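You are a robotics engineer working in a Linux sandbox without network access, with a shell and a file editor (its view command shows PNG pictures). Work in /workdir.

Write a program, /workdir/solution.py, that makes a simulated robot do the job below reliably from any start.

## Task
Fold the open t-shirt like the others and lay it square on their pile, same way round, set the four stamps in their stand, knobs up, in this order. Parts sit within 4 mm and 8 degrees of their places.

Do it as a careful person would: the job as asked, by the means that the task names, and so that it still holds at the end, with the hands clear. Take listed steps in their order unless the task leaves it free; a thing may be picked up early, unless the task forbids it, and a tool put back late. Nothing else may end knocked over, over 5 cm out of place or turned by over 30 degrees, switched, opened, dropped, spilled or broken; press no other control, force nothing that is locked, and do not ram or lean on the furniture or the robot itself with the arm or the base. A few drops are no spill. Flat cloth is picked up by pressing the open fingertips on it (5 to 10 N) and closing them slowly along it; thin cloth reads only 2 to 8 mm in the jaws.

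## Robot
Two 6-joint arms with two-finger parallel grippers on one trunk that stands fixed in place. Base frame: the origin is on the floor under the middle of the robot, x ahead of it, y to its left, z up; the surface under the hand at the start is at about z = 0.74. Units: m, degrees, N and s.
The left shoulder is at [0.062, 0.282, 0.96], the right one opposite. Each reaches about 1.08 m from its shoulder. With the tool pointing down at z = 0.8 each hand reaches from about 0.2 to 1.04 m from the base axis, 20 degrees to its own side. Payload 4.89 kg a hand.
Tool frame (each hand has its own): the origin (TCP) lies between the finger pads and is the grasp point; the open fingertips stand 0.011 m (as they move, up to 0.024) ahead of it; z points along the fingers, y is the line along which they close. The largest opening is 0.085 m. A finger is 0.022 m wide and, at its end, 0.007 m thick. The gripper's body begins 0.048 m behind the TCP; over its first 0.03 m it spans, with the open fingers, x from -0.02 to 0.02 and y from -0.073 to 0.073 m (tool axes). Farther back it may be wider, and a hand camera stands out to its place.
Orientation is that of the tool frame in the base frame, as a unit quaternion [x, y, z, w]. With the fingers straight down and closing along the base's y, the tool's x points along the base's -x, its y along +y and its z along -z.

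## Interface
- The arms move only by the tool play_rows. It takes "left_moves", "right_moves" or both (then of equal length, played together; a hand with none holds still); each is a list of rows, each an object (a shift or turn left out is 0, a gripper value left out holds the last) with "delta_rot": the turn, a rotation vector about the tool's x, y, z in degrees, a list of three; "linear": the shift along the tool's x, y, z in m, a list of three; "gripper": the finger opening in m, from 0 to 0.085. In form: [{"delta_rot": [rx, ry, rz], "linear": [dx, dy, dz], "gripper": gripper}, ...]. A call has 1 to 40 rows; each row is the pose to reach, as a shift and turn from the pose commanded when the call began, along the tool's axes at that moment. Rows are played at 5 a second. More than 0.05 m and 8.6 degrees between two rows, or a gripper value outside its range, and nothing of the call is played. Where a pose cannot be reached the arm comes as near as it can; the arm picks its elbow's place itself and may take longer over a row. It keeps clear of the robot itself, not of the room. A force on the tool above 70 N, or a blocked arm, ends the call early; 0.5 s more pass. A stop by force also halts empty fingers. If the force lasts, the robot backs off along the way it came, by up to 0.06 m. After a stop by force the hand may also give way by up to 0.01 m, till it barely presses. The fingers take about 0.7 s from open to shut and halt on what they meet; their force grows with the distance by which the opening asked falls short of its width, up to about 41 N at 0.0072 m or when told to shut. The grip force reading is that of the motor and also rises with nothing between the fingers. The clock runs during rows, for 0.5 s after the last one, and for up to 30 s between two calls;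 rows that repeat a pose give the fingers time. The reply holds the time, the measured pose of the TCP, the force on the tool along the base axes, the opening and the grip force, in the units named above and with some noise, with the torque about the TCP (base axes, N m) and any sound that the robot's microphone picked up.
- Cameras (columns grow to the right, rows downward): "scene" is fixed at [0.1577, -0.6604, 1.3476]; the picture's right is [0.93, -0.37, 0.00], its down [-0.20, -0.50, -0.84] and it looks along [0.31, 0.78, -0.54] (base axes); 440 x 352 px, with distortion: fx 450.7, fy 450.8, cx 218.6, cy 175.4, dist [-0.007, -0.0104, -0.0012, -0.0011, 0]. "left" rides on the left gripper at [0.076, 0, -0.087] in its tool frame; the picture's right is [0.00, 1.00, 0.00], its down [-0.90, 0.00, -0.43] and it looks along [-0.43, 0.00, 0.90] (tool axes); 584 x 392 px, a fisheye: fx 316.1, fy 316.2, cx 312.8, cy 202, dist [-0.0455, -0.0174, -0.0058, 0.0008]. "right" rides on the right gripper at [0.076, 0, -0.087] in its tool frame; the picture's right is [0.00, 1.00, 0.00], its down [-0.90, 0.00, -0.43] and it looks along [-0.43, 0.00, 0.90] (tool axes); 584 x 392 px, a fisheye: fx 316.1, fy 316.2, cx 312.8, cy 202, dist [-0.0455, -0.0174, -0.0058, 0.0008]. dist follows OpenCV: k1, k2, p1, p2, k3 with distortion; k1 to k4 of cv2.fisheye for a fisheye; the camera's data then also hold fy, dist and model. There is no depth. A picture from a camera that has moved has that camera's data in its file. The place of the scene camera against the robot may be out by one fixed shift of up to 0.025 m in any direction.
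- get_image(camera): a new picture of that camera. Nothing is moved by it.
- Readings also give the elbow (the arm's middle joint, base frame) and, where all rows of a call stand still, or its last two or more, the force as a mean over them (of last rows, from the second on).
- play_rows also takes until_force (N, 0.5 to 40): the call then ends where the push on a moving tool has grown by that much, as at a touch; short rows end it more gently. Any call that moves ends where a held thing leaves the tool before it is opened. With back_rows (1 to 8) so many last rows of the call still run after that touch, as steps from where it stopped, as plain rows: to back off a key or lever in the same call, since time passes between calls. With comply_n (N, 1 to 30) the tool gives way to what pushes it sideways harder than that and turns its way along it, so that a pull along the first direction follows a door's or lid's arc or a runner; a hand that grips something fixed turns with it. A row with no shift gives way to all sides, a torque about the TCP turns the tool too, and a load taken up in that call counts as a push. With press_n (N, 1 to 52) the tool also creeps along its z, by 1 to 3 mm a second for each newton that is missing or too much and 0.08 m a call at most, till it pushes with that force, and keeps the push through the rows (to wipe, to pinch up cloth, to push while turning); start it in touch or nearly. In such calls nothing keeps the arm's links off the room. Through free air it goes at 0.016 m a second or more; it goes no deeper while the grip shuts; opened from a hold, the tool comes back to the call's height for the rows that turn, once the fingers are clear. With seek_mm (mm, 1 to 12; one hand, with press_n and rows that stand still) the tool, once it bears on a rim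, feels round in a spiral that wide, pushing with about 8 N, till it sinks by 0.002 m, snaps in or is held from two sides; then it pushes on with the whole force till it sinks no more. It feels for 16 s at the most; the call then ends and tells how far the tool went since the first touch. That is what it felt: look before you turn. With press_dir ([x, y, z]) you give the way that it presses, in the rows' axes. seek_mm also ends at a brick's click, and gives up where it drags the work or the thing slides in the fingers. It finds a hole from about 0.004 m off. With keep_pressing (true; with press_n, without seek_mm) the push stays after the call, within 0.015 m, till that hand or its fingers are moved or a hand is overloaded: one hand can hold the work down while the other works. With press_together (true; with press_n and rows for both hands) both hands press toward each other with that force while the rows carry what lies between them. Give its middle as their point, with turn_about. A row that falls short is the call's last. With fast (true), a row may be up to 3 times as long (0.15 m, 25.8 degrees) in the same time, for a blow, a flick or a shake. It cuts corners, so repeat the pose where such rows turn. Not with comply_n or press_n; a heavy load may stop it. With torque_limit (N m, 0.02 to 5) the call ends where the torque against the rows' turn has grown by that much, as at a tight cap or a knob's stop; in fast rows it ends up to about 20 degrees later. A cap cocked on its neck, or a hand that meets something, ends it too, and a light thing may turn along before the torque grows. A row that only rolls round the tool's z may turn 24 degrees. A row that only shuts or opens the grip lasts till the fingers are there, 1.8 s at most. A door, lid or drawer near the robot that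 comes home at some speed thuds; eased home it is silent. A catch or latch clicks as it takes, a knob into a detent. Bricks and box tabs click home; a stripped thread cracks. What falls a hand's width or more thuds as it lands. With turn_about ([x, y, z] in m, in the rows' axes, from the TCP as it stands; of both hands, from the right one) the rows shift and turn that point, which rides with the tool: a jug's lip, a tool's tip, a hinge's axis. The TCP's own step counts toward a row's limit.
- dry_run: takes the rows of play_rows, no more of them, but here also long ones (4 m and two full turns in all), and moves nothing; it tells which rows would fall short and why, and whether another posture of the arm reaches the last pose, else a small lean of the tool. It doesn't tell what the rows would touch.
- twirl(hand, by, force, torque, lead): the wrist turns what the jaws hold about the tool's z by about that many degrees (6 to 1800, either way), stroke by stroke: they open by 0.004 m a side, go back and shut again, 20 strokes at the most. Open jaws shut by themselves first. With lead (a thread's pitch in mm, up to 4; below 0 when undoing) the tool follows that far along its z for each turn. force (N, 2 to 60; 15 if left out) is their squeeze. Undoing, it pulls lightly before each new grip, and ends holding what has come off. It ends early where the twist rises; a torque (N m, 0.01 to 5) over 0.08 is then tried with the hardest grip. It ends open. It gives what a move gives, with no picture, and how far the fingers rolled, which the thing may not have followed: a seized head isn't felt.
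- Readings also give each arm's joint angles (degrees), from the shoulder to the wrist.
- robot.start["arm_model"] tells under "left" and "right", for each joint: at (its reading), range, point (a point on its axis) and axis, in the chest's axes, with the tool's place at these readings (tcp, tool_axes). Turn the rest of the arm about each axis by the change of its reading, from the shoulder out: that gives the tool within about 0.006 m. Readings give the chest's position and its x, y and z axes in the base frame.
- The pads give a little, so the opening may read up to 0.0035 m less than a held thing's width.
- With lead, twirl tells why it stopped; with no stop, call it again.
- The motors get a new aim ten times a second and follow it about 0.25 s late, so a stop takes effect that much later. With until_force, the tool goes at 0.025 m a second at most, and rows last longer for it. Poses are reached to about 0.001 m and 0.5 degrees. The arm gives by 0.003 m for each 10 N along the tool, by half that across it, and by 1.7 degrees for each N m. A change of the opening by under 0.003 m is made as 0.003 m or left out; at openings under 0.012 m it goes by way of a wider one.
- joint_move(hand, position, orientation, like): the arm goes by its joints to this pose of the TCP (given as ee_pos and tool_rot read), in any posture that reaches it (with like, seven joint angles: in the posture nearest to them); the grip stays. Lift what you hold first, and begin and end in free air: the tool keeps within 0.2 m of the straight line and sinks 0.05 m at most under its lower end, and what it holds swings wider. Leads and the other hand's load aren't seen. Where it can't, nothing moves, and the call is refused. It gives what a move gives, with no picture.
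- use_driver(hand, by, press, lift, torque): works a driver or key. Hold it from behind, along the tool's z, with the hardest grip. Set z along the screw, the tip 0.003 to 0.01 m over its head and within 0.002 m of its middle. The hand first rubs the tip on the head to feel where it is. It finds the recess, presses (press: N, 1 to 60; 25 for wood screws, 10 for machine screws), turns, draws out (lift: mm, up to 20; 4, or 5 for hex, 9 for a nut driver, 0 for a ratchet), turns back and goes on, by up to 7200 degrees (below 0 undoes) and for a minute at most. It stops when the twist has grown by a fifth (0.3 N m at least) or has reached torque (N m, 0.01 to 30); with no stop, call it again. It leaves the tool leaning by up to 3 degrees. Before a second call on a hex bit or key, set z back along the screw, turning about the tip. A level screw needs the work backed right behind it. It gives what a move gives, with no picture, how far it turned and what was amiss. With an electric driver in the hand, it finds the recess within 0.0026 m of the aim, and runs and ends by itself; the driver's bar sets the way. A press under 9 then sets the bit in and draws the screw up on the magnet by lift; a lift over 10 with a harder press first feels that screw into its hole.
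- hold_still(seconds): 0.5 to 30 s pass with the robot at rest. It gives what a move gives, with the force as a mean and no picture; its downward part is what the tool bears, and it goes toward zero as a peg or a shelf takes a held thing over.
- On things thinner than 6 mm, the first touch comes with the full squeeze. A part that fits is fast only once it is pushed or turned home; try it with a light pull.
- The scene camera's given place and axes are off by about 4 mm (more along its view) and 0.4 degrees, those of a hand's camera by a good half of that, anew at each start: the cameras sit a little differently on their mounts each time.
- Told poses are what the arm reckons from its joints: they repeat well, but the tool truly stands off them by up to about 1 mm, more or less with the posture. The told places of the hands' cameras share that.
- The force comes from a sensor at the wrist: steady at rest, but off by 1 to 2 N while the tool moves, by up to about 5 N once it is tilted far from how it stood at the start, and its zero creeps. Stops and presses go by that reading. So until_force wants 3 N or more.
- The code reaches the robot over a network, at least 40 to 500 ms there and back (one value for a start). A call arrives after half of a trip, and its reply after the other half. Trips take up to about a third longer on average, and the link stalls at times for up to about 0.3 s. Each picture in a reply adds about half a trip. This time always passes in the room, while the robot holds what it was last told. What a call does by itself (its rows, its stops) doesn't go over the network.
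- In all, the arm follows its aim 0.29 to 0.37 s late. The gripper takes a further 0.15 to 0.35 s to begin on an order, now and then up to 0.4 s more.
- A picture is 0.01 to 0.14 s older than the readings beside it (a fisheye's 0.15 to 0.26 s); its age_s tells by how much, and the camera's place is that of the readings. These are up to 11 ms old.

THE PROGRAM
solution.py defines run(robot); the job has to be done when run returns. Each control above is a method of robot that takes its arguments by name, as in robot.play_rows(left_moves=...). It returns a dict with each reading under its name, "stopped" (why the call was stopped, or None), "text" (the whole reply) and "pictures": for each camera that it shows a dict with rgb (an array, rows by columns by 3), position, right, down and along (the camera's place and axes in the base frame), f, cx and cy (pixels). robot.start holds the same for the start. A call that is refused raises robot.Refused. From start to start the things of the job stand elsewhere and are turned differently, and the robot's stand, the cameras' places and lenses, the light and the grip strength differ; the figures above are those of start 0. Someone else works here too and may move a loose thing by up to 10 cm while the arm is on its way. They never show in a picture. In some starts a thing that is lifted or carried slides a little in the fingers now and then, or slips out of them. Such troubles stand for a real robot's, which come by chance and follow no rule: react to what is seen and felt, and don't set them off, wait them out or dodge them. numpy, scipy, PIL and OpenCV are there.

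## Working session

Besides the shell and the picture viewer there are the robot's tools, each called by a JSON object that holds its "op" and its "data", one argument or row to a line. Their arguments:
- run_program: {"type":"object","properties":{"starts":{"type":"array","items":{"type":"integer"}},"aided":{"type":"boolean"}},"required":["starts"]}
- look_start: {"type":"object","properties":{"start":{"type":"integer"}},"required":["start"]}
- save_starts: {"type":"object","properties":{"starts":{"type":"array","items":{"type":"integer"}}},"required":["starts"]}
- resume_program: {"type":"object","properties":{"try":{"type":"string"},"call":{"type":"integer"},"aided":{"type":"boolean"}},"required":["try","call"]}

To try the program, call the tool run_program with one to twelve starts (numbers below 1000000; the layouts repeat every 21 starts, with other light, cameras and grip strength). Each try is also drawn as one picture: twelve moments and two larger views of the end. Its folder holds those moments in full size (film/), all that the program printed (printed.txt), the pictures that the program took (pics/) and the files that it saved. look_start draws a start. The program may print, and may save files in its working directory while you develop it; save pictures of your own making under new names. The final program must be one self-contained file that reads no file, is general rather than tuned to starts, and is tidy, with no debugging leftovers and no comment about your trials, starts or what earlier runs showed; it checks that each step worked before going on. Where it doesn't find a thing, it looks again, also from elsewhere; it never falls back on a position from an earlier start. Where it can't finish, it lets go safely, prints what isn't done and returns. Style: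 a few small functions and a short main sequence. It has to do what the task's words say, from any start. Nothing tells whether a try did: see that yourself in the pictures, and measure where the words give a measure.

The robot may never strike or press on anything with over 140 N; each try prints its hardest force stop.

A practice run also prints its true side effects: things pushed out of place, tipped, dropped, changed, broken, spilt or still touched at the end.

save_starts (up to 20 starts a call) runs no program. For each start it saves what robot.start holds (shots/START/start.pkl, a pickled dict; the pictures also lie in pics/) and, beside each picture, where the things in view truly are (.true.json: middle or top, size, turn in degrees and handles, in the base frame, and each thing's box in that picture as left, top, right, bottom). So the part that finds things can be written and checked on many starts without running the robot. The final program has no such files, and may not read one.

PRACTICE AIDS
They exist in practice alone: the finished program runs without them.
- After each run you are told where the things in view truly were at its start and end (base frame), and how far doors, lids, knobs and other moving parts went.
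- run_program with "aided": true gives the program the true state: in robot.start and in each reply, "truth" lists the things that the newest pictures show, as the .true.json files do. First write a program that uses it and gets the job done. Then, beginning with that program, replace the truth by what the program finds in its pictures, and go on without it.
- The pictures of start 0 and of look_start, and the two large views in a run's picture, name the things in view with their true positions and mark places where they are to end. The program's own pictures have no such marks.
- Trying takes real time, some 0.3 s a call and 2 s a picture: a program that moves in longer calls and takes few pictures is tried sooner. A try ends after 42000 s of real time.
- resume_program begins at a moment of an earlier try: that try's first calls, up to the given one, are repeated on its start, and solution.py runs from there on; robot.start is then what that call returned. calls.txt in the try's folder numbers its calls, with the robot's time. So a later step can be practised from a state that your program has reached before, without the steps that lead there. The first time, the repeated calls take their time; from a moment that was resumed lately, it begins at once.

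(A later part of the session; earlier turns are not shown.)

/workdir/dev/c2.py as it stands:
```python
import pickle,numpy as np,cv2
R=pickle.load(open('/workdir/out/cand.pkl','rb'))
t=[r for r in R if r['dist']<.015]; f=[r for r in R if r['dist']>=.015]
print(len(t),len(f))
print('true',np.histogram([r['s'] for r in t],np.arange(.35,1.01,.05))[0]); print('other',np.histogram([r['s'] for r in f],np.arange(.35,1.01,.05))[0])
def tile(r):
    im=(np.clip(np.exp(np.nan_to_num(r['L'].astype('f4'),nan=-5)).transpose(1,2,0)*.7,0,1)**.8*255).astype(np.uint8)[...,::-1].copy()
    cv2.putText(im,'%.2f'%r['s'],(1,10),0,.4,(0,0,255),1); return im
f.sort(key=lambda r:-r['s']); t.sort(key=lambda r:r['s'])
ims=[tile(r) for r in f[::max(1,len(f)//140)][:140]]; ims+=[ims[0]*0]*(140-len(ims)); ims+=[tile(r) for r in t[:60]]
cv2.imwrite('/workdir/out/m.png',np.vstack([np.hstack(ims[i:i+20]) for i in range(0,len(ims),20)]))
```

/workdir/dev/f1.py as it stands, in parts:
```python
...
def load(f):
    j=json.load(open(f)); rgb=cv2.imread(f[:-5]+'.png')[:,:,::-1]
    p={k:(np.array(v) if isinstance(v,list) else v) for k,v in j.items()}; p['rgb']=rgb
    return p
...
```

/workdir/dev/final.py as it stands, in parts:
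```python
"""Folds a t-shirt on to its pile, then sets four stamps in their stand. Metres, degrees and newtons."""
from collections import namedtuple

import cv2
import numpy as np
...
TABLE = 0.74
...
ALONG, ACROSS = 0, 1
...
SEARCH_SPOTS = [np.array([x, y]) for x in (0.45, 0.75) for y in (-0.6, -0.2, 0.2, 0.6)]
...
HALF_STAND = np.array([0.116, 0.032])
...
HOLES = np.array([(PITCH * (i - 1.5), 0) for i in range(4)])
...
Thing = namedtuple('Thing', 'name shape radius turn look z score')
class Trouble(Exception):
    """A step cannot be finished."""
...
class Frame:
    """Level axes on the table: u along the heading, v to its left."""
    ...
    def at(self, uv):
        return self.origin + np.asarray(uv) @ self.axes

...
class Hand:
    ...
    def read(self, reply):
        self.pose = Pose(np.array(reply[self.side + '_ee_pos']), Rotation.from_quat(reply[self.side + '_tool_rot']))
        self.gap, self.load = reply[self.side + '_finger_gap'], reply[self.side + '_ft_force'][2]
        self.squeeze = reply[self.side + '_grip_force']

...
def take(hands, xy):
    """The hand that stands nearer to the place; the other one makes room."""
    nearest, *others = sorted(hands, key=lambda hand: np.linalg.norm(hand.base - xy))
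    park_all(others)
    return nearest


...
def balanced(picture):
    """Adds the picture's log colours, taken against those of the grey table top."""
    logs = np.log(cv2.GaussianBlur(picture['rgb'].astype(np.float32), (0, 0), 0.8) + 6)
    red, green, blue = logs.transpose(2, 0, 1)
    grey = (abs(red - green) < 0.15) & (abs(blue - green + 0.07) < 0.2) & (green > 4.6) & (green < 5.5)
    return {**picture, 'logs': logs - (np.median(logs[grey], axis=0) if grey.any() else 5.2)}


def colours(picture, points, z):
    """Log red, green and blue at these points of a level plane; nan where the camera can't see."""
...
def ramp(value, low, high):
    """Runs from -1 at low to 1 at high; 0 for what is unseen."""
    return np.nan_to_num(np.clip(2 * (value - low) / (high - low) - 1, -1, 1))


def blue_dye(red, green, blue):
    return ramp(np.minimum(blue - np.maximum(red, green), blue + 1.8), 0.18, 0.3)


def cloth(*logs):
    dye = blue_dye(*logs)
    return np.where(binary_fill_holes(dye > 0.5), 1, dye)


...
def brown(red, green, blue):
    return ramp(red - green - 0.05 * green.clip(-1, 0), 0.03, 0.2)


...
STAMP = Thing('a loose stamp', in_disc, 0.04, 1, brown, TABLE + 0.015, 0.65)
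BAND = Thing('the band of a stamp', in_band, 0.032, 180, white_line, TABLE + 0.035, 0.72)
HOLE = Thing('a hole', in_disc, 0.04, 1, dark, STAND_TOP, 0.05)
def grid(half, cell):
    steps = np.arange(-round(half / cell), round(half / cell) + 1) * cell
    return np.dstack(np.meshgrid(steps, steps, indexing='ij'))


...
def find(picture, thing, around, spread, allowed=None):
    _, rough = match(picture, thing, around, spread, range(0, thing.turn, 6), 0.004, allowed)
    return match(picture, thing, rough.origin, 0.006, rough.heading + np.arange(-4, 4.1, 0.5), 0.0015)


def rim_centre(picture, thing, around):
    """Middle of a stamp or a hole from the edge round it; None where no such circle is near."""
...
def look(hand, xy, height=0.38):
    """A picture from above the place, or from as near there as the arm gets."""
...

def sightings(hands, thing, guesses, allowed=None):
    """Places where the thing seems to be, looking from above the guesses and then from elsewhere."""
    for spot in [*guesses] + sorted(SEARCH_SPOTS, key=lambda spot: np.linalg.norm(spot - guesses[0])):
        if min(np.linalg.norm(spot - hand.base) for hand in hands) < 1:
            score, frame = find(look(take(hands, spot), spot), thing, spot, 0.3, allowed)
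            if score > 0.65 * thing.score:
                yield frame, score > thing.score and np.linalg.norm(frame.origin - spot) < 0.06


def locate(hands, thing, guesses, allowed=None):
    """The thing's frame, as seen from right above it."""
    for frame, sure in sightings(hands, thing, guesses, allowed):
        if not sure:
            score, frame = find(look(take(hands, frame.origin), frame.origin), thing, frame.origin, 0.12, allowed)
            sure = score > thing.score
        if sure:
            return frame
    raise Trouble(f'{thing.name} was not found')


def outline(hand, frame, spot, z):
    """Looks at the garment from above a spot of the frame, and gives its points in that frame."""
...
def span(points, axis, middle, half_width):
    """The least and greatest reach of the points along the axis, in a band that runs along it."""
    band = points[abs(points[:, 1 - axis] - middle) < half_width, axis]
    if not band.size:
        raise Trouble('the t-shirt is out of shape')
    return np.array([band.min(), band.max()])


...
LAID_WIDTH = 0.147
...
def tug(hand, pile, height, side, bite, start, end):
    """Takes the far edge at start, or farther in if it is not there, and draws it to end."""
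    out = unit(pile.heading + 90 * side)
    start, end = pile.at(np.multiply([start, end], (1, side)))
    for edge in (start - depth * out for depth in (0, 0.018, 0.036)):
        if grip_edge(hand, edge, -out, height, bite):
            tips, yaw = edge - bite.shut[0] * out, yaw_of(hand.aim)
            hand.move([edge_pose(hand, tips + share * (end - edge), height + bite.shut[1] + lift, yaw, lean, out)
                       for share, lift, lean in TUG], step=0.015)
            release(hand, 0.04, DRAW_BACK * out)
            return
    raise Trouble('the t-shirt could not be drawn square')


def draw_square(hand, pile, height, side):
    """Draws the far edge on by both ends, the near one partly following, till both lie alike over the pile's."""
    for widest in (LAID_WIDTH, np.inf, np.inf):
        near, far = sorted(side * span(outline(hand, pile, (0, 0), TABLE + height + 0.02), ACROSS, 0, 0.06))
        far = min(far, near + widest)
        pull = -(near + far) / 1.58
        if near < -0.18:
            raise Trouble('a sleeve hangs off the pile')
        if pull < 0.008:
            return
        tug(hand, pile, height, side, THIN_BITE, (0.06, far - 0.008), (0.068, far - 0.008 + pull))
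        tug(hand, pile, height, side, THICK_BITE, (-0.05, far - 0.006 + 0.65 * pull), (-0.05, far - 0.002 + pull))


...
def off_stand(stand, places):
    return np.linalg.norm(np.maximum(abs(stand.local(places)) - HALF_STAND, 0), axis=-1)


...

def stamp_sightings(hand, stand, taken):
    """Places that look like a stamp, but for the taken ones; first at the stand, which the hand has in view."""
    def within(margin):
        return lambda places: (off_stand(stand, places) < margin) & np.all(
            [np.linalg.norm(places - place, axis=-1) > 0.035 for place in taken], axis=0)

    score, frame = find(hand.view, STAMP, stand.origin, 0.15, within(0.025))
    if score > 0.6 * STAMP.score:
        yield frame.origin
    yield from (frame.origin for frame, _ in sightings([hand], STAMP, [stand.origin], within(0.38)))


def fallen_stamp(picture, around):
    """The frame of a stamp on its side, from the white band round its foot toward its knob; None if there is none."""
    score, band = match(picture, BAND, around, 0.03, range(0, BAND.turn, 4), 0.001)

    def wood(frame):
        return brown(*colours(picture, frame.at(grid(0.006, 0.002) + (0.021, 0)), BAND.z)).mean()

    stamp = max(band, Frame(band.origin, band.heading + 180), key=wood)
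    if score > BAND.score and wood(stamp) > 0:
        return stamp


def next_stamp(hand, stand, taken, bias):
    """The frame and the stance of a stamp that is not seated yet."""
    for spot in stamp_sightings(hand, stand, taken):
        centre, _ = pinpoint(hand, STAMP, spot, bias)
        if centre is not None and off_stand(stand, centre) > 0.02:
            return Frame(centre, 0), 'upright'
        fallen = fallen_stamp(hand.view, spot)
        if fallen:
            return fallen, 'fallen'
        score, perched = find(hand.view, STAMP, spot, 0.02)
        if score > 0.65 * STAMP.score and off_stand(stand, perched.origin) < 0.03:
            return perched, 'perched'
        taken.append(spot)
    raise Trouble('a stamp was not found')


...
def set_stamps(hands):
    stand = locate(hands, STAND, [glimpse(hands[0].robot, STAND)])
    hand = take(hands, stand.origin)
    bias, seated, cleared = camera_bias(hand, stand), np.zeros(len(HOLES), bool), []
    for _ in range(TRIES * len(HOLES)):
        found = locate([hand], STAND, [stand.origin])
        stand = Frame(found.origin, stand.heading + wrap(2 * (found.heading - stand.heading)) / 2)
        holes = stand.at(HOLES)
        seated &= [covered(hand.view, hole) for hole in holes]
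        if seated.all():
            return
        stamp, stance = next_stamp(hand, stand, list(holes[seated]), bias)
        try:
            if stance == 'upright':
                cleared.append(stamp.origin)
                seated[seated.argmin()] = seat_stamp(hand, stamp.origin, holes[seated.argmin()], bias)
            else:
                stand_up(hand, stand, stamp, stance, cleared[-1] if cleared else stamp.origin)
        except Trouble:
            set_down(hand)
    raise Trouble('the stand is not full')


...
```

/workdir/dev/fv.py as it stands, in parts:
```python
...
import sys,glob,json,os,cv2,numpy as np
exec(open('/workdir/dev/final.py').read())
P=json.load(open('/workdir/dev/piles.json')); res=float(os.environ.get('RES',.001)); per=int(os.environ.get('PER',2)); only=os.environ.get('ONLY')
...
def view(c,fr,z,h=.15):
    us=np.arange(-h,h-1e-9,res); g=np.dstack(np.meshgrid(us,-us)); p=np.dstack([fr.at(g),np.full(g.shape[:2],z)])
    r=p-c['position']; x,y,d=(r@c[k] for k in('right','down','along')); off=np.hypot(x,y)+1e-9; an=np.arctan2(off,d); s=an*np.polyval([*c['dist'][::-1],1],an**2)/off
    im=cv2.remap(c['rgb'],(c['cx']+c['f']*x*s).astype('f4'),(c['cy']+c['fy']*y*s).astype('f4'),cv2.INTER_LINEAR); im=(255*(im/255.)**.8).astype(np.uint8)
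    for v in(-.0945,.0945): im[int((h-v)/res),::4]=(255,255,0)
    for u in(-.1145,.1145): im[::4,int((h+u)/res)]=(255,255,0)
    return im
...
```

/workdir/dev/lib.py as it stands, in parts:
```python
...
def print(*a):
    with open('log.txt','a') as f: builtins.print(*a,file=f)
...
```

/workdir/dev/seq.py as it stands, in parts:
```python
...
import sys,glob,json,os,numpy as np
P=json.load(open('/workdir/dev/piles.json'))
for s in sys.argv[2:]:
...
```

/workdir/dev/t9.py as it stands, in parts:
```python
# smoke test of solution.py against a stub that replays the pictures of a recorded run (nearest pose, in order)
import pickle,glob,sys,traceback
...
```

View /workdir/out/m.png

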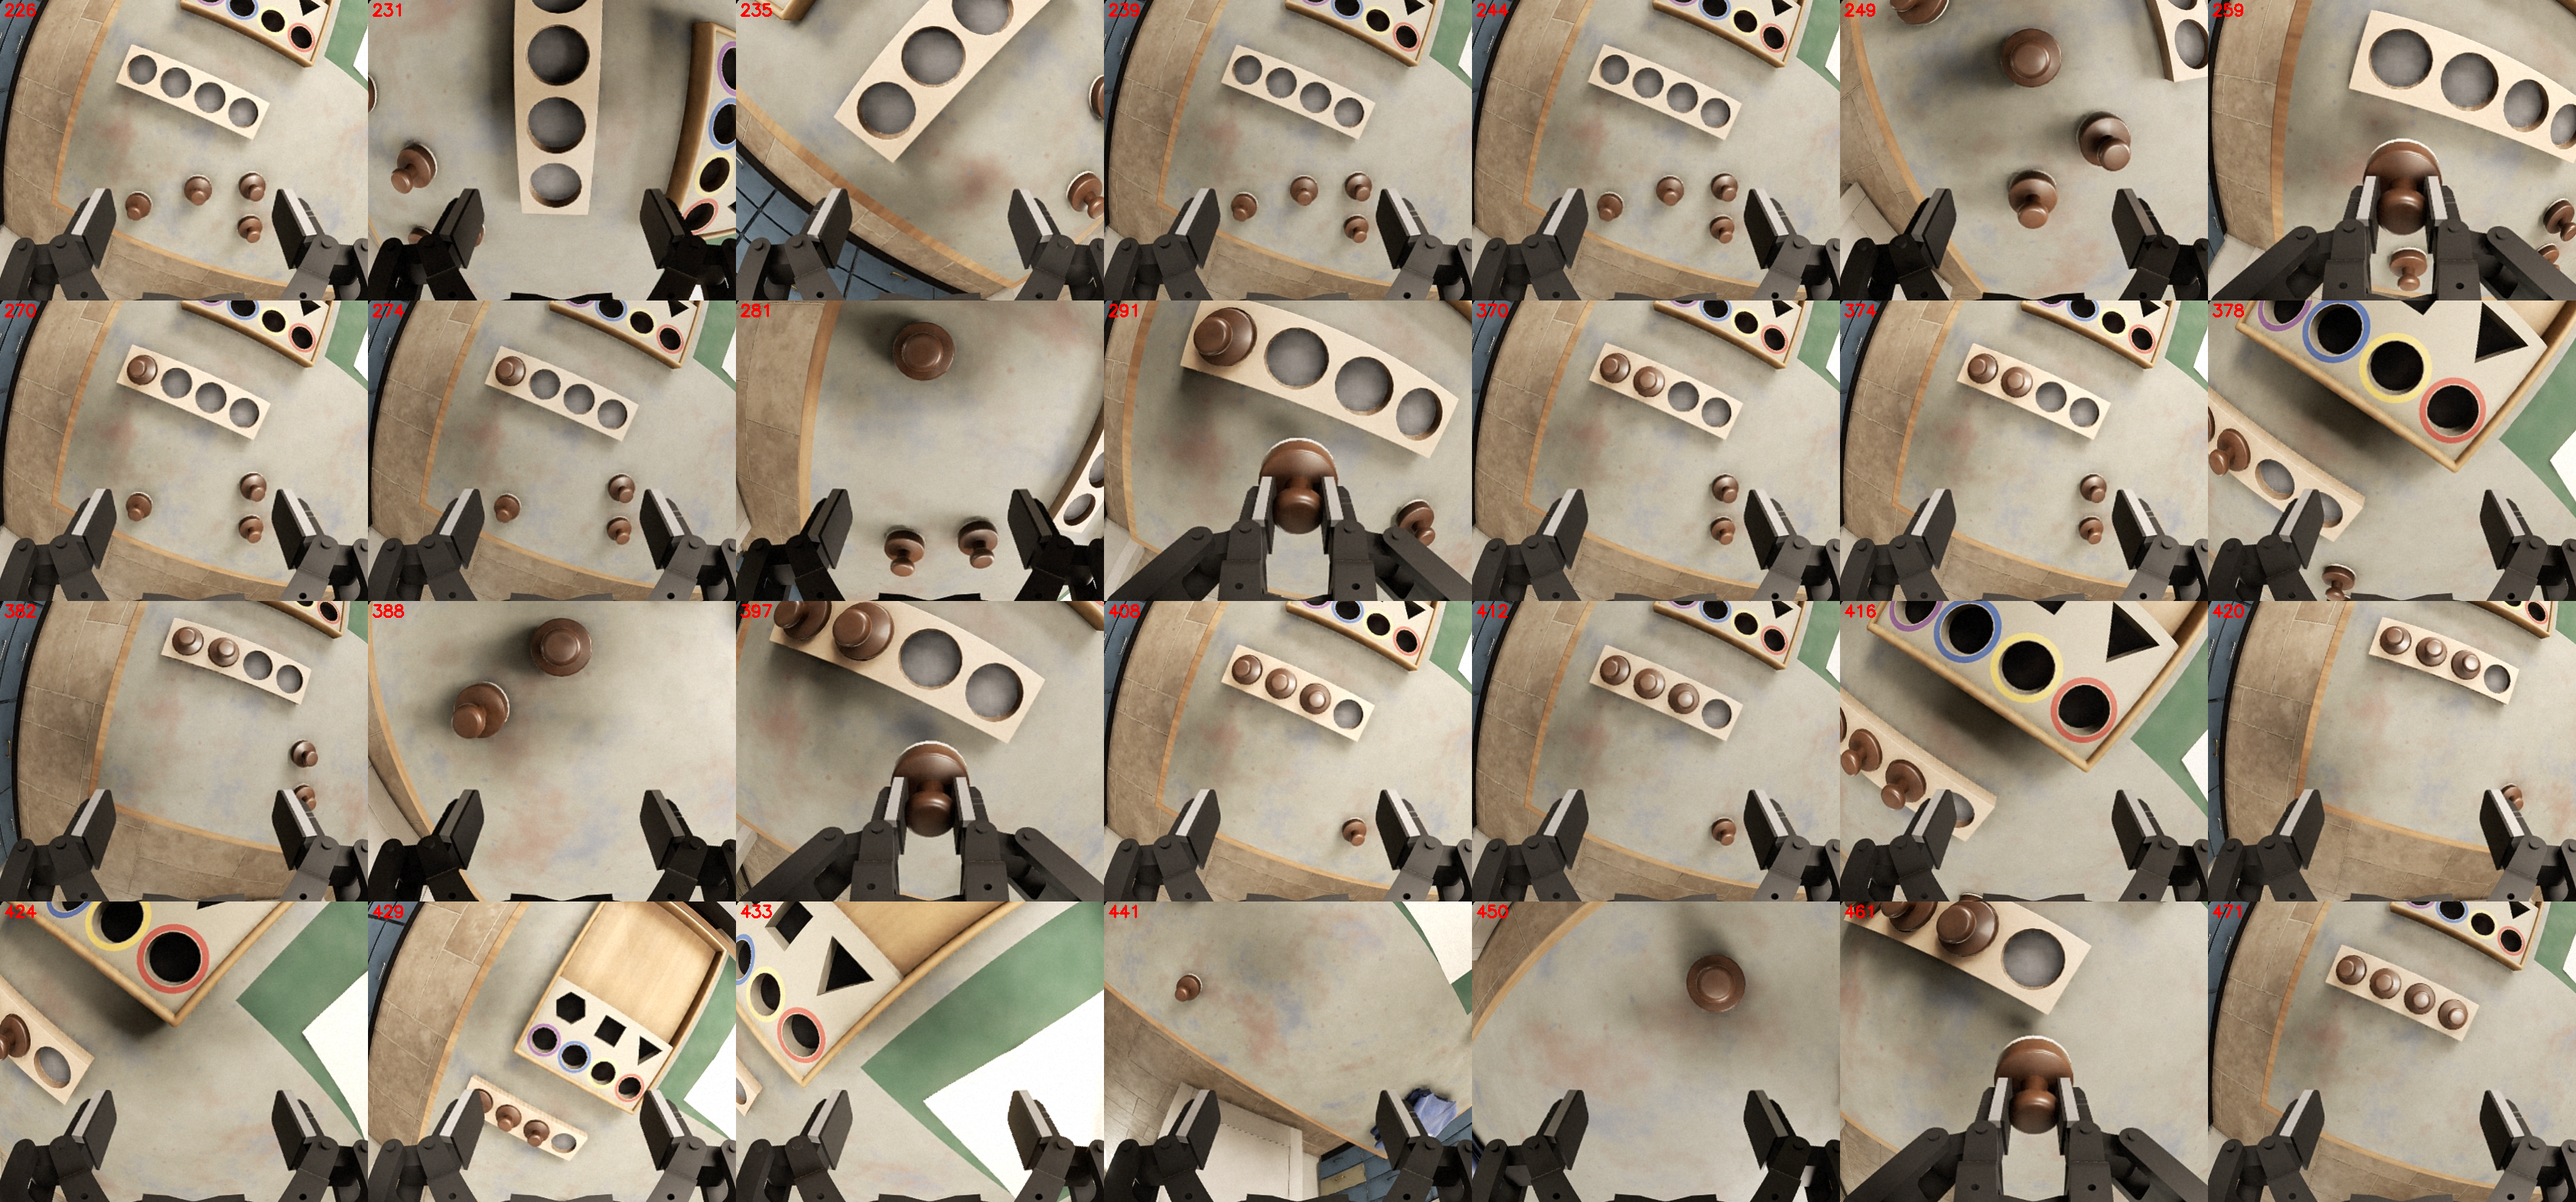

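```bash
cd /workdir; python3 - <<'E'
s=open('dev/final.py').read()
def rep(a,b):
    global s
    assert s.count(a)==1,a
    s=s.replace(a,b)
rep("""    return ramp(red - green - 0.05 * green.clip(-1, 0), 0.03, 0.2)
""","""    return ramp(red - green + np.interp(green, (-1.8, -1.1, 0), (-0.13, 0.05, 0)), 0.03, 0.2)
""")
rep('''def sightings(hands, thing, guesses, allowed=None):
    """Places where the thing seems to be, looking from above the guesses and then from elsewhere."""
    for spot in [*guesses] + sorted(SEARCH_SPOTS, key=lambda spot: np.linalg.norm(spot - guesses[0])):
        if min(np.linalg.norm(spot - hand.base) for hand in hands) < 1:
            score, frame = find(look(take(hands, spot), spot), thing, spot, 0.3, allowed)
            if score > 0.65 * thing.score:
                yield frame, score > thing.score and np.linalg.norm(frame.origin - spot) < 0.06


def locate(hands, thing, guesses, allowed=None):
    """The thing's frame, as seen from right above it."""
    for frame, sure in sightings(hands, thing, guesses, allowed):
        if not sure:
            score, frame = find(look(take(hands, frame.origin), frame.origin), thing, frame.origin, 0.12, allowed)
            sure = score > thing.score
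        if sure:
            return frame
    raise Trouble(f'{thing.name} was not found')
''','''def views(hands, guesses):
    """Spots, each with a picture from above it: the guesses, then the rest of the table, then the guesses again."""
    elsewhere = sorted(SEARCH_SPOTS, key=lambda spot: np.linalg.norm(spot - guesses[0]))
    for spot in (*guesses, *elsewhere, *guesses):
        if min(np.linalg.norm(spot - hand.base) for hand in hands) < 1:
            with suppress(Trouble):
                yield spot, look(take(hands, spot), spot)


def locate(hands, thing, guesses, allowed=None):
    """The thing's frame, as seen from right above it."""
    for spot, picture in views(hands, guesses):
        score, frame = find(picture, thing, spot, 0.3, allowed)
        if score > 0.65 * thing.score and (score < thing.score or np.linalg.norm(frame.origin - spot) > 0.06):
            score, frame = find(look(take(hands, frame.origin), frame.origin), thing, frame.origin, 0.12, allowed)
        if score > thing.score:
            return frame
    raise Trouble(f'{thing.name} was not found')
''')
rep("from collections import namedtuple\n","from collections import namedtuple\nfrom contextlib import suppress\n")
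rep('''def stamp_sightings(hand, stand, taken):
    """Places that look like a stamp, but for the taken ones; first at the stand, which the hand has in view."""
    def within(margin):
        return lambda places: (off_stand(stand, places) < margin) & np.all(
            [np.linalg.norm(places - place, axis=-1) > 0.035 for place in taken], axis=0)

    score, frame = find(hand.view, STAMP, stand.origin, 0.15, within(0.025))
    if score > 0.6 * STAMP.score:
        yield frame.origin
    yield from (frame.origin for frame, _ in sightings([hand], STAMP, [stand.origin], within(0.38)))
''','''def stamp_spots(picture, stand, margin, taken):
    """Places that look like a stamp, within the margin round the stand and off the taken ones; the likeliest first."""
    def allowed(places):
        gaps = np.array([np.linalg.norm(places - place, axis=-1) for place in taken])
        return (off_stand(stand, places) < margin) & np.all(gaps > 0.035, axis=0)

    for _ in HOLES:
        score, frame = find(picture, STAMP, stand.origin, HALF_STAND[0] + margin, allowed)
        if score < 0.65 * STAMP.score:
            return
        taken = [*taken, frame.origin]
        yield frame.origin


def stamp_sightings(hand, stand, seated):
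    """Where loose stamps seem to be: at the stand, which the hand has in view, then round it, then from elsewhere."""
    overview = hand.view
    for margin in (0.025, 0.38):
        yield from stamp_spots(overview, stand, margin, seated)
    sides = sorted(stand.at([(0, 0.18), (0, -0.18)]), key=lambda spot: np.linalg.norm(spot - hand.base))
    for _, picture in views([hand], sides):
        yield from stamp_spots(picture, stand, 0.38, seated)
''')
rep('''def next_stamp(hand, stand, taken, bias):
    """The frame and the stance of a stamp that is not seated yet."""
    for spot in stamp_sightings(hand, stand, taken):
''','''def next_stamp(hand, stand, seated, bias):
    """The frame and the stance of a stamp that is not at one of the seated places."""
    for spot in stamp_sightings(hand, stand, seated):
''')
rep("""            return perched, 'perched'
        taken.append(spot)
""","""            return perched, 'perched'
""")
rep("next_stamp(hand, stand, list(holes[seated]), bias)","next_stamp(hand, stand, holes[seated], bias)")
open('dev/final.py','w').write(s)
E
time python3 dev/c1.py; python3 dev/c2.py
```

```text
1621
749 872
true [ 17  27  12  17  31 121 120 151 127 100  26   0   0]
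other [589 263   2   1   2   5   3   1   1   2   3   0   0]
real	0m42.998s
user	1m20.864s
sys	0m1.752s
```

View /workdir/out/m.png

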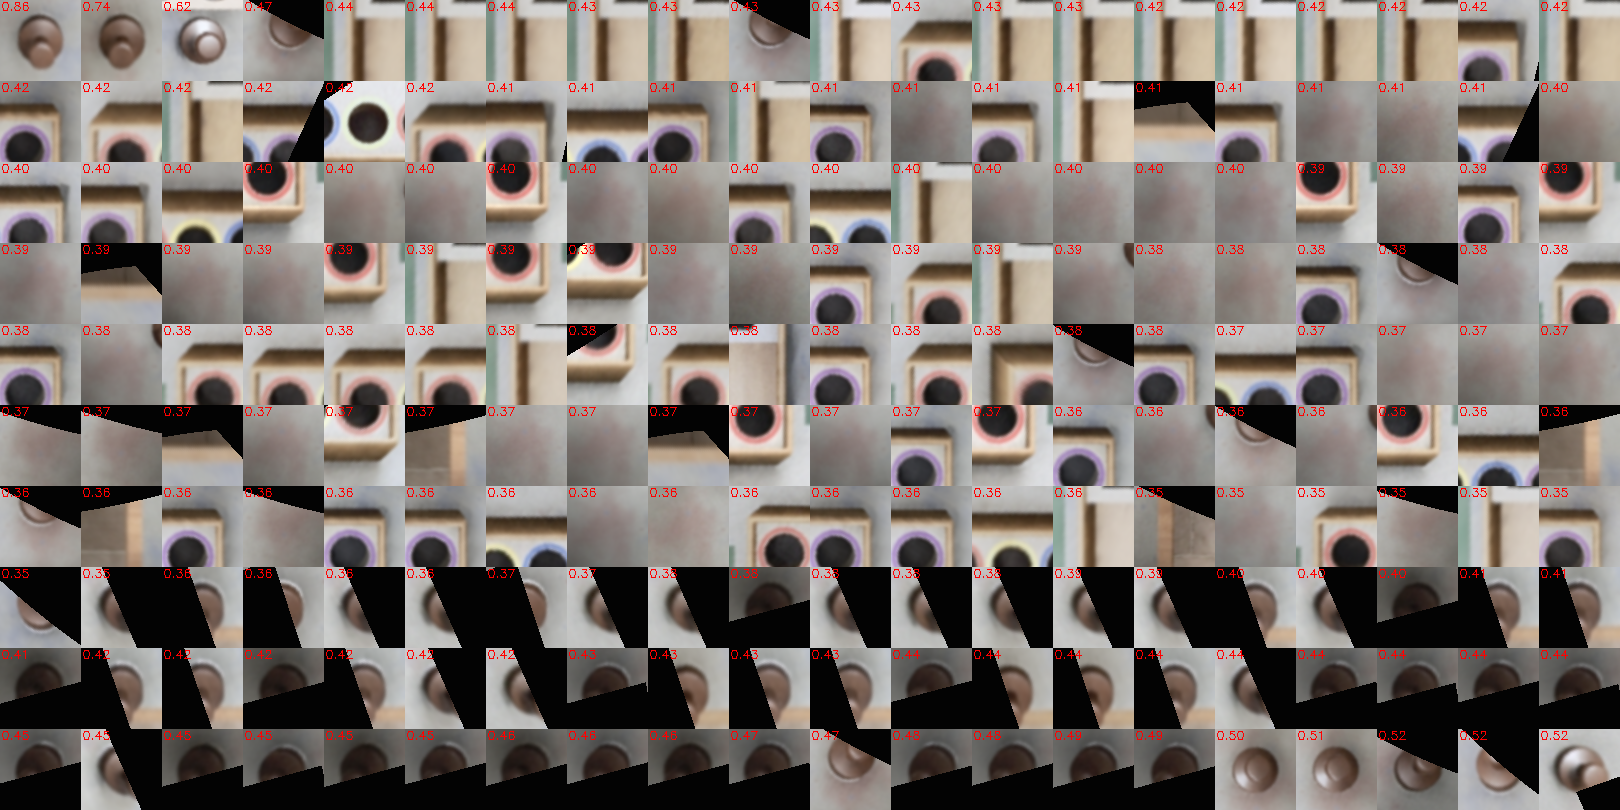

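```bash
cd /workdir; python3 - <<'E'
s=open('dev/final.py').read()
def rep(a,b):
    global s
    assert s.count(a)==1,a
    s=s.replace(a,b)
a=s.index('def stamp_spots('); b=s.index('def fallen_stamp(')
s=s[:a]+'''def clear_of(taken, places):
    return np.all([np.linalg.norm(places - place, axis=-1) > 0.035 for place in taken], axis=0)


def stamp_spots(picture, stand, margin, taken, least):
    """Places that look like a stamp, within the margin round the stand and off the taken ones; the likeliest first."""
    for _ in HOLES:
        score, frame = find(picture, STAMP, stand.origin, HALF_STAND[0] + margin,
                            lambda places: (off_stand(stand, places) < margin) & clear_of(taken, places))
        if score < least * STAMP.score:
            return
        taken = [*taken, frame.origin]
        yield frame.origin


def stamp_sightings(hand, stand, seated):
    """Where loose stamps seem to be: at the stand, which the hand has in view, round it, and seen from elsewhere."""
    overview, sides = hand.view, stand.at([(0, 0.18), (0, -0.18)])
    yield from stamp_spots(overview, stand, 0.025, seated, 0.6)
    yield from stamp_spots(overview, stand, 0.38, seated, 0.7)
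    for least in (0.7, 0.55):
        for _, picture in views([hand], [*sides, stand.origin]):
            yield from stamp_spots(picture, stand, 0.38, seated, least)


'''+s[b:]
rep('''    """Spots, each with a picture from above it: the guesses, then the rest of the table, then the guesses again."""
    elsewhere = sorted(SEARCH_SPOTS, key=lambda spot: np.linalg.norm(spot - guesses[0]))
    for spot in (*guesses, *elsewhere, *guesses):
''','''    """Spots, each with a picture from above it: the guesses first, then the rest of the table."""
    for spot in [*guesses] + sorted(SEARCH_SPOTS, key=lambda spot: np.linalg.norm(spot - guesses[0])):
''')
rep("if score > 0.65 * STAMP.score and off_stand(stand, perched.origin) < 0.03:","if score > 0.65 * STAMP.score and off_stand(stand, perched.origin) < 0.03 and clear_of(seated, perched.origin):")
open('dev/final.py','w').write(s)
E
awk 'length>120' dev/final.py
cat > dev/c4.py <<'E'
# close looks: old against new
import sys,glob,json,os,pickle,numpy as np,cv2
sys.path.insert(0,'/workdir/dev')
import final as F, final_038 as G
from f1 import load
from multiprocessing import Pool
def work(f):
    if json.load(open(f))['position'][2]>=1.0: return None
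    p=F.balanced(load(f)); xy=p['position'][:2]+.006*p['down'][:2]/np.linalg.norm(p['down'][:2]); o=[]
    for M in (G,F):
        c=M.rim_centre(p,M.STAMP,xy); fa=M.fallen_stamp(p,xy); s,fr=M.find(p,M.STAMP,xy,.02)
        o.append((c,fa,s,fr.origin))
    (c0,f0,s0,p0),(c1,f1,s1,p1)=o
    return f,c0 is not None,c1 is not None,None if c0 is None or c1 is None else np.linalg.norm(c0-c1),f0 is not None,f1 is not None,f0 and f1 and abs(f0.heading-f1.heading),s0,s1,np.linalg.norm(p0-p1)
if __name__=='__main__':
    Fs=sorted(f for b in ('032','035','036','037','038') for f in glob.glob(f'/workdir/runs/{b}_start*/pics/*.json') if '000_' not in f and 'true' not in f and 'scene' not in f)
    with Pool(8) as P: R=[r for r in P.map(work,Fs,8) if r]
    print(len(R),'upright',sum(r[1] for r in R),sum(r[2] for r in R),'max shift',max(r[3] or 0 for r in R),'fallen',sum(r[4] for r in R),sum(r[5] for r in R))
    print('upright scores',np.percentile([r[8] for r in R if r[2]],[0,1,5,50]).round(2))
    for r in R:
        if r[1]!=r[2] or r[4]!=r[5] or r[6] or r[5] or (r[7]>.42)!=(r[8]>.42) and r[8]>r[7]: print(r[0][14:],*[round(x,3) if isinstance(x,float) else x for x in r[1:]])
E
time python3 dev/c4.py
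```

```text
587 upright 249 249 max shift 4.872752099842735e-05 fallen 83 81
upright scores [0.41 0.47 0.61 0.75]
035_start0/pics/176_left.json False False None True True 0 0.5298535 0.5666424 0.002
035_start0/pics/216_left.json False False None True True 0 0.52702004 0.5662775 0.002
035_start18/pics/133_left.json True False None True True 0 0.45236188 0.46766028 0.012
035_start18/pics/204_left.json False False None True True 0 0.60393035 0.6032933 0.0
035_start18/pics/279_left.json True False None True True 0 0.3984102 0.42282376 0.008
035_start18/pics/320_left.json False False None True True 0 0.60119176 0.60104054 0.001
035_start18/pics/344_left.json False False None True True 0 0.53657275 0.45786995 0.002
035_start18/pics/345_left.json False False None True True 0 0.53850645 0.459096 0.002
035_start18/pics/373_left.json False False None True True 0 0.6012896 0.60000765 0.0
035_start18/pics/418_left.json False False None True True 0 0.58475435 0.582812 0.002
035_start18/pics/419_left.json False False None True True 0 0.5838405 0.5823471 0.002
035_start18/pics/444_left.json False False None True True 0 0.52627873 0.5240167 0.0
035_start18/pics/454_left.json False False None True True 0 0.5647425 0.55632156 0.0
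035_start18/pics/455_left.json False False None True True 0 0.5622153 0.5532159 0.0
035_start18/pics/482_left.json False False None True True 0 0.45969254 0.46787053 0.002
035_start18/pics/483_left.json False False None True True 0 0.4590827 0.4667672 0.002
035_start18/pics/507_left.json False False None True True 0 0.42686185 0.43432185 0.001
035_start18/pics/508_left.json False False None True True 0 0.42737028 0.43462345 0.001
035_start18/pics/551_left.json False False None True True 0 0.59443986 0.52158135 0.001
035_start18/pics/552_left.json False False None True True 0 0.5939123 0.5173632 0.001
035_start18/pics/574_left.json False False None True True 0 0.53250915 0.527484 0.002
035_start18/pics/575_left.json False False None True True 0 0.53347844 0.52713984 0.002
035_start18/pics/616_left.json True True 0.0 True True 0 0.78710556 0.7290545 0.001
035_start18/pics/617_left.json True True 0.0 True True 0 0.78436685 0.72985476 0.001
035_start18/pics/630_left.json False False None True True 0 0.43672997 0.46028522 0.0
035_start18/pics/699_left.json False False None True True 0 0.5802479 0.44074893 0.009
035_start18/pics/700_left.json False False None True True 0 0.5805651 0.4408504 0.009
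035_start18/pics/742_left.json False False None True False None 0.5312388 0.44802526 0.001
035_start18/pics/743_left.json False False None True False None 0.52874494 0.44488958 0.001
035_start9/pics/164_right.json False False None True True 0 0.43197122 0.4260305 0.0
035_start9/pics/165_right.json False False None True True 0 0.43493512 0.43081975 0.0
036_start11/pics/095_left.json False False None True True 0 0.6051204 0.6339026 0.002
036_start11/pics/096_left.json False False None True True 0 0.6051595 0.6358208 0.002
036_start11/pics/199_left.json False False None True True 0 0.55302244 0.4204382 0.003
036_start11/pics/200_left.json False False None True True 0 0.55040467 0.4130292 0.007
036_start11/pics/234_left.json False False None True True 0 0.49566483 0.4246074 0.01
036_start11/pics/235_left.json False False None True True 0 0.47528893 0.42663482 0.008
036_start11/pics/268_left.json False False None True True 0 0.48293614 0.423599 0.009
036_start11/pics/269_left.json False False None True True 0 0.4793172 0.42927217 0.009
036_start11/pics/303_left.json False False None True True 0 0.4782766 0.4318888 0.009
036_start11/pics/304_left.json False False None True True 0 0.47901106 0.42817557 0.007
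036_start11/pics/337_left.json False False None True True 0 0.47645146 0.4162433 0.009
036_start11/pics/338_left.json False False None True True 0 0.48496997 0.4307438 0.009
036_start11/pics/370_left.json False False None True True 0 0.49806336 0.41214168 0.003
036_start11/pics/371_left.json False False None True True 0 0.50705355 0.4251055 0.003
036_start11/pics/404_left.json False False None True True 0 0.49942696 0.42118368 0.008
036_start11/pics/405_left.json False False None True True 0 0.50323945 0.42428234 0.008
036_start11/pics/473_left.json False False None True True 0 0.5273544 0.5457061 0.002
036_start11/pics/474_left.json False False None True True 0 0.5236824 0.5402126 0.002
036_start18/pics/107_left.json False False None True True 0 0.61921686 0.57336026 0.001
036_start18/pics/108_left.json False False None True True 0 0.6175277 0.57177895 0.001
036_start18/pics/490_left.json False True None False False None 0.71275437 0.7393015 0.002
036_start18/pics/491_left.json False True None False False None 0.7081247 0.73621535 0.002
036_start2/pics/153_right.json False False None True True 0 0.44212952 0.43140686 0.0
036_start2/pics/154_right.json False False None True True 0 0.4419423 0.4312081 0.0
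036_start2/pics/174_right.json False False None True True 0 0.44160107 0.43008626 0.002
036_start2/pics/175_right.json False False None True True 0 0.4427974 0.4289223 0.002
036_start2/pics/232_right.json False False None True True 0 0.51086587 0.4931042 0.001
036_start2/pics/233_right.json False False None True True 0 0.5111377 0.49437135 0.001
036_start9/pics/200_right.json False False None True True 0 0.48438185 0.46345404 0.0
036_start9/pics/201_right.json False False None True True 0 0.48382428 0.46255052 0.0
036_start9/pics/228_right.json False False None True True 0 0.6289163 0.6122021 0.0
036_start9/pics/229_right.json False False None True True 0 0.63047826 0.6110303 0.0
037_start0/pics/088_left.json False False None True True 0 0.569373 0.44675195 0.002
037_start0/pics/089_left.json False False None True True 0 0.5691941 0.43999422 0.002
037_start0/pics/182_left.json False False None True True 0 0.57929355 0.57678515 0.002
037_start0/pics/183_left.json False False None True True 0 0.5803835 0.57493395 0.001
037_start0/pics/200_left.json False False None True True 0 0.5656499 0.5261534 0.0
037_start0/pics/201_left.json False False None True True 0 0.5662 0.5308859 0.0
037_start0/pics/218_left.json False False None True True 0 0.57086796 0.5390503 0.0
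037_start0/pics/219_left.json False False None True True 0 0.5723732 0.54124135 0.0
037_start0/pics/236_left.json False False None True True 0 0.56602466 0.5292237 0.001
037_start0/pics/237_left.json False False None True True 0 0.5657722 0.5321127 0.001
037_start11/pics/095_left.json False False None True True 0 0.45672178 0.48547018 0.002
037_start11/pics/096_left.json False False None True True 0 0.4572179 0.48249763 0.002
037_start11/pics/194_left.json False False None True True 0 0.5891974 0.60519856 0.0
037_start11/pics/195_left.json False False None True True 0 0.59096515 0.60523367 0.0
037_start18/pics/234_left.json False False None True True 0 0.62437576 0.58094937 0.002
037_start18/pics/235_left.json False False None True True 0 0.62542975 0.58308846 0.002
037_start18/pics/293_left.json False False None True True 0 0.6165632 0.5786367 0.001
037_start18/pics/294_left.json False False None True True 0 0.61716056 0.5754319 0.001
037_start9/pics/129_right.json False False None True True 0 0.5336898 0.5278117 0.0
037_start9/pics/130_right.json False False None True True 0 0.53513825 0.52896947 0.0
037_start9/pics/184_right.json False False None True True 0 0.62789106 0.6204567 0.0
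037_start9/pics/185_right.json False False None True True 0 0.6327966 0.62424356 0.0
real	1m9.577s
user	2m12.984s
sys	0m2.630s
```

```bash
cd /workdir; cat > dev/c5.py <<'E'
# overview scores of fallen / perched stamps: old against new look
import sys,glob,json,os,pickle,numpy as np,cv2
sys.path.insert(0,'/workdir/dev')
import final as F, final_038 as G
from f1 import load
from multiprocessing import Pool
def work(d):
    C=sorted((int(os.path.basename(f).split('_')[0]),f) for f in glob.glob(d+'/pics/*.json') if '000_' not in f and 'true' not in f and 'scene' not in f)
    out=[]; hi=None
    for n,f in C:
        if json.load(open(f))['position'][2]>=1.0: hi=f; continue
        if hi is None: continue
        p=F.balanced(load(f)); xy=p['position'][:2]+.006*p['down'][:2]/np.linalg.norm(p['down'][:2])
        if G.fallen_stamp(p,xy):
            q=F.balanced(load(hi)); out.append((round(float(G.find(q,G.STAMP,xy,.02)[0]),2),round(float(F.find(q,F.STAMP,xy,.02)[0]),2)))
        hi=None
    return os.path.basename(d),out
if __name__=='__main__':
    with Pool(8) as P:
        for r in P.map(work,sorted(d for b in ('035','036','037') for d in glob.glob(f'/workdir/runs/{b}_start*'))): print(*r)
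E
python3 dev/c5.py
```

```text
035_start0 [(0.58, 0.59), (0.57, 0.59)]
035_start18 [(0.61, 0.62), (0.6, 0.6), (0.49, 0.46), (0.6, 0.61), (0.53, 0.51), (0.55, 0.56), (0.53, 0.5), (0.4, 0.42), (0.45, 0.46), (0.71, 0.71), (0.39, 0.34), (0.72, 0.73), (0.64, 0.56), (0.48, 0.46)]
035_start4 []
035_start9 [(0.51, 0.5)]
036_start11 [(0.68, 0.69), (0.56, 0.52), (0.49, 0.48), (0.5, 0.49), (0.5, 0.49), (0.48, 0.48), (0.5, 0.5), (0.49, 0.49), (0.71, 0.71)]
036_start18 [(0.66, 0.64)]
036_start2 [(0.48, 0.48), (0.49, 0.48), (0.49, 0.48)]
036_start9 [(0.49, 0.47), (0.73, 0.73)]
037_start0 [(0.56, 0.55), (0.69, 0.69), (0.47, 0.5), (0.46, 0.48), (0.5, 0.55)]
037_start11 [(0.6, 0.59), (0.64, 0.64)]
037_start18 [(0.65, 0.62), (0.54, 0.52)]
037_start9 [(0.46, 0.46), (0.72, 0.72)]
```

```bash
cd /workdir; python3 - <<'E'
s=open('dev/final.py').read()
def rep(a,b):
    global s
    assert s.count(a)==1,a
    s=s.replace(a,b)
rep("""    return ramp(red - green + np.interp(green, (-1.8, -1.1, 0), (-0.13, 0.05, 0)), 0.03, 0.2)
""","""    return ramp(red - green - 0.05 * green.clip(-1, 0), 0.03, 0.2)


def brown_not_black(red, green, blue):
    return brown(red - np.interp(green, (-1.8, -1.1), (0.18, 0)), green, blue)
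""")
rep("""BAND = Thing(""","""STAMP_AFAR = STAMP._replace(look=brown_not_black)
BAND = Thing(""")
rep("score, frame = find(picture, STAMP, stand.origin, HALF_STAND[0] + margin,","score, frame = find(picture, STAMP_AFAR, stand.origin, HALF_STAND[0] + margin,")
open('dev/final.py','w').write(s)
E
cat > dev/p1.py <<'E'
# per look at the pile: near/far as the program saw them, and the print's offset (toward far = +)
import sys,glob,json,os,cv2,numpy as np
sys.path.insert(0,'/workdir/dev')
from final import *
from f1 import load
from multiprocessing import Pool
P=json.load(open('/workdir/dev/piles.json'))
def work(d):
    s=d.split('start')[1]; x,y,yaw=P[str(int(s)%21)]; pile=Frame((x,y),yaw+90)
    C=[(int(os.path.basename(f).split('_')[0]),json.load(open(f))['position'],f) for f in glob.glob(d+'/pics/*.json') if '000_' not in f and 'true' not in f]; C.sort()
    near=[i for i,c in enumerate(C) if np.linalg.norm(np.array(c[1][:2])-pile.origin)<.13 and c[1][2]>1.0]
    seq=[near[-1]]
    while seq[0]-1 in near: seq.insert(0,seq[0]-1)
    out=os.path.basename(d)
    for i in seq:
        p=balanced(load(C[i][2])); g=grid(.2,.001); last=i==seq[-1]
        m=cloth(*colours(p,pile.at(g),.794 if last else .802))>0; _,pa=cv2.connectedComponents(m.astype(np.uint8)); m=pa==pa[200,200]; pts=g[m]
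        a=[np.sort(-span(pts,ACROSS,u,w)) for u,w in((0,.06),)][0]
        lg=colours(p,pile.at(g),.808 if last else .82); w=((blue_dye(*lg)<0)&(lg[0]>-.1)&(cv2.erode(m.astype(np.uint8),np.ones((5,5)))>0))
        v=-g[w][:,1]
        out+=' | %4d %4d print %+3d (%+3d)'%(*(1000*a),1000*v.mean(),500*(np.percentile(v,3)+np.percentile(v,97)))
    return out
if __name__=='__main__':
    with Pool(8) as Q: print('\n'.join(Q.map(work,sorted(d for b in sys.argv[1:] for d in glob.glob(f'/workdir/runs/{b}_start*')))))
E
python3 dev/p1.py 031 032 038
```

```text
031_start141 | -115   81 print  -1 ( -5) |  -82   96 print  +4 ( +6) |  -87  100 print  +2 ( +4)
031_start142 | -117   85 print  +0 ( -1) |  -86   98 print  +2 ( +3) |  -92   99 print  +1 ( +1)
031_start143 | -111   81 print -33 (-31) |  -83   98 print +13 (+12) |  -84  103 print +13 (+11)
031_start144 | -111   77 print -24 ( -9) |  -90   99 print  +8 (+17) |  -91  101 print  +6 ( +8)
031_start145 | -118   80 print -41 (-30) |  -85   91 print  +2 ( -4) |  -86   94 print  +2 ( +0)
031_start146 | -115   82 print -37 (-28) |  -83   89 print  -1 ( -6) |  -84   92 print  +0 ( -1)
031_start147 | -114   83 print -35 (-27) |  -83   97 print  +4 ( +1) |  -85  100 print  +5 ( +6)
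031_start148 | -117   81 print -26 (-28) |  -81   92 print  +0 ( -1) |  -86   93 print  +1 ( +1)
031_start149 | -118   81 print -31 (-27) |  -92   97 print  +3 ( -8) |  -97  100 print  +7 ( +5)
031_start150 | -111   82 print -36 (-27) |  -81   99 print  +6 ( +5) |  -83  103 print  +7 ( +8)
031_start151 | -120   81 print -30 (-28) |  -88   94 print  -1 ( -5) |  -93   95 print  -1 ( -1)
031_start152 | -121   78 print -45 (-32) |  -86   90 print  +5 ( -1) |  -88   95 print  +4 ( +4)
032_start153 | -117   81 print -14 (-29) |  -89   80 print  -2 (-11) |  -95   82 print  -3 ( -4)
032_start154 | -128   81 print -20 (-33) | -101   81 print -12 (-25) | -106   83 print -22 (-22)
032_start155 | -119   83 print -18 (-22) |  -88   83 print  +2 ( +2) |  -92   85 print  +0 ( +0)
032_start156 | -116   84 print -20 (-27) |  -91   95 print  -3 ( -8) |  -94   97 print  +0 ( -7)
032_start157 | -200  200 print -52 (-37) | -114   78 print -26 (-39) |  -98   96 print  +5 ( +4) | -104  103 print  +7 ( +7)
032_start158 | -200  200 print -43 ( -8) | -105   79 print -18 (-25) |  -97   94 print  +1 (-11) | -101   95 print  +5 ( +4)
032_start159 | -119   79 print -35 (-31) |  -86   94 print -10 (-17) |  -87  100 print  +4 ( +5)
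032_start160 | -122   78 print -35 (-34) |  -84   82 print  -4 ( -4) |  -86   86 print  -2 ( -3)
032_start161 | -120   80 print -22 (-26) | -103   80 print -15 (-19) |  -97   87 print  +0 ( +0) | -101   90 print  -3 ( -3)
032_start162 | -115   85 print -15 (-11) |  -93   90 print  +3 ( -5) |  -98   91 print  +4 ( +2)
032_start163 | -114   81 print -17 (-28) |  -89   80 print  -6 ( -5) |  -96   83 print  -6 ( -6)
032_start165 | -107   83 print -19 (-10) |  -81  102 print  +4 (+12) |  -81  106 print +13 (+13)
038_start166 | -123   79 print -34 (-33) |  -88   91 print  -2 ( -6) |  -88   94 print  -2 ( -1)
038_start167 | -118   82 print -23 (-20) | -103   81 print -16 (-23) |  -99   89 print  -4 (-14) | -103   94 print  -5 ( -6)
038_start168 | -117   81 print -20 (-29) |  -83   91 print  +1 ( +2) |  -83   95 print  +1 ( +2)
038_start169 | -110   84 print -25 (-22) |  -85   90 print  +3 ( +3) |  -88   92 print  +2 ( +1)
038_start170 | -118   80 print -27 (-29) |  -85   90 print  +9 ( -6) |  -86   93 print  +0 ( -1)
038_start171 | -115   82 print  -6 (-24) |  -85   86 print +10 (+11) |  -92   88 print  +7 ( +6)
038_start172 | -116   80 print  +3 (-27) |  -91   83 print  -2 (-12) |  -95   85 print  -1 ( +0)
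038_start173 | -122   78 print -34 (-32) |  -90   83 print  +6 ( -1) |  -97   85 print  -7 ( -9)
038_start174 | -120   83 print -31 (-30) |  -84   96 print  +6 ( +0) |  -90   99 print  +6 ( +5)
038_start175 | -123   81 print -24 (-31) | -107   84 print -24 (-26) |  -96   95 print  -4 (-13) | -102   97 print  -5 (-19)
038_start176 | -114   84 print  -6 (-24) |  -82   86 print  +8 ( +9) |  -84   89 print  +7 ( +7)
038_start177 | -111   84 print -26 (-21) |  -81   99 print +16 ( +3) |  -83  103 print  +4 ( +5)
```

```bash
cd /workdir; cat > dev/p2.py <<'E'
# play_rows calls between the looks at the pile
import sys,glob,json,os,numpy as np
P=json.load(open('/workdir/dev/piles.json'))
for d in sorted(d for b in sys.argv[1:] for d in glob.glob(f'/workdir/runs/{b}_start*')):
    s=d.split('start')[1]; x,y,yaw=P[str(int(s)%21)]
    C=sorted((int(os.path.basename(f).split('_')[0]),json.load(open(f))['position']) for f in glob.glob(d+'/pics/*.json') if '000_' not in f and 'true' not in f)
    near=[i for i,c in enumerate(C) if np.hypot(c[1][0]-x,c[1][1]-y)<.13 and c[1][2]>1.0]
    seq=[near[-1]]
    while seq[0]-1 in near: seq.insert(0,seq[0]-1)
    L=''.join(l.split()[3][0] for l in open(d+'/calls.txt')).split('g')
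    print(os.path.basename(d),[L[i].count('p') for i in seq[1:-1]])
E
python3 dev/p2.py 031 032 038
```

```text
031_start141 [14]
031_start142 [14]
031_start143 [19]
031_start144 [14]
031_start145 [14]
031_start146 [14]
031_start147 [14]
031_start148 [14]
031_start149 [19]
031_start150 [14]
031_start151 [14]
031_start152 [19]
032_start153 [14]
032_start154 [14]
032_start155 [14]
032_start156 [19]
032_start157 [14, 19]
032_start158 [19, 14]
032_start159 [19]
032_start160 [14]
032_start161 [14, 14]
032_start162 [19]
032_start163 [14]
032_start165 [14]
038_start166 [24]
038_start167 [19, 14]
038_start168 [14]
038_start169 [14]
038_start170 [19]
038_start171 [14]
038_start172 [14]
038_start173 [14]
038_start174 [19]
038_start175 [14, 14]
038_start176 [14]
038_start177 [19]
```

```bash
cd /workdir; python3 - <<'E'
s=open('dev/final.py').read()
def rep(a,b):
    global s
    assert s.count(a)==1,a
    s=s.replace(a,b)
rep('''def draw_square(hand, pile, height, side):
    """Draws the far edge on by both ends, the near one partly following, till both lie alike over the pile's."""
    for widest in (LAID_WIDTH, np.inf, np.inf):
        near, far = sorted(side * span(outline(hand, pile, (0, 0), TABLE + height + 0.02), ACROSS, 0, 0.06))
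''','''def draw_square(hand, pile, height):
    """Draws the edge that falls short on by both ends, the other partly following, till both lie alike."""
    for widest in (LAID_WIDTH, np.inf, np.inf):
        edges = span(outline(hand, pile, (0, 0), TABLE + height + 0.02), ACROSS, 0, 0.06)
        side = -np.sign(edges.sum())
        near, far = sorted(side * edges)
''')
rep("    draw_square(hand, pile, height, side)\n","    draw_square(hand, pile, height)\n")
rep("Takes the far edge at start, or farther in","Takes that side's edge at start, or farther in")
open('dev/final.py','w').write(s)
rep("pull = -(near + far) / 1.58","pull = -(near + far) / (1.33 if widest < 1 else 1.58); print('draw', side, round(near, 3), round(far, 3), round(pull, 3))")
open('solution.py','w').write(s)
E
python3 -c "import ast;ast.parse(open('/workdir/solution.py').read())"; awk 'length>120' dev/final.py
```

```text
(no output)
```

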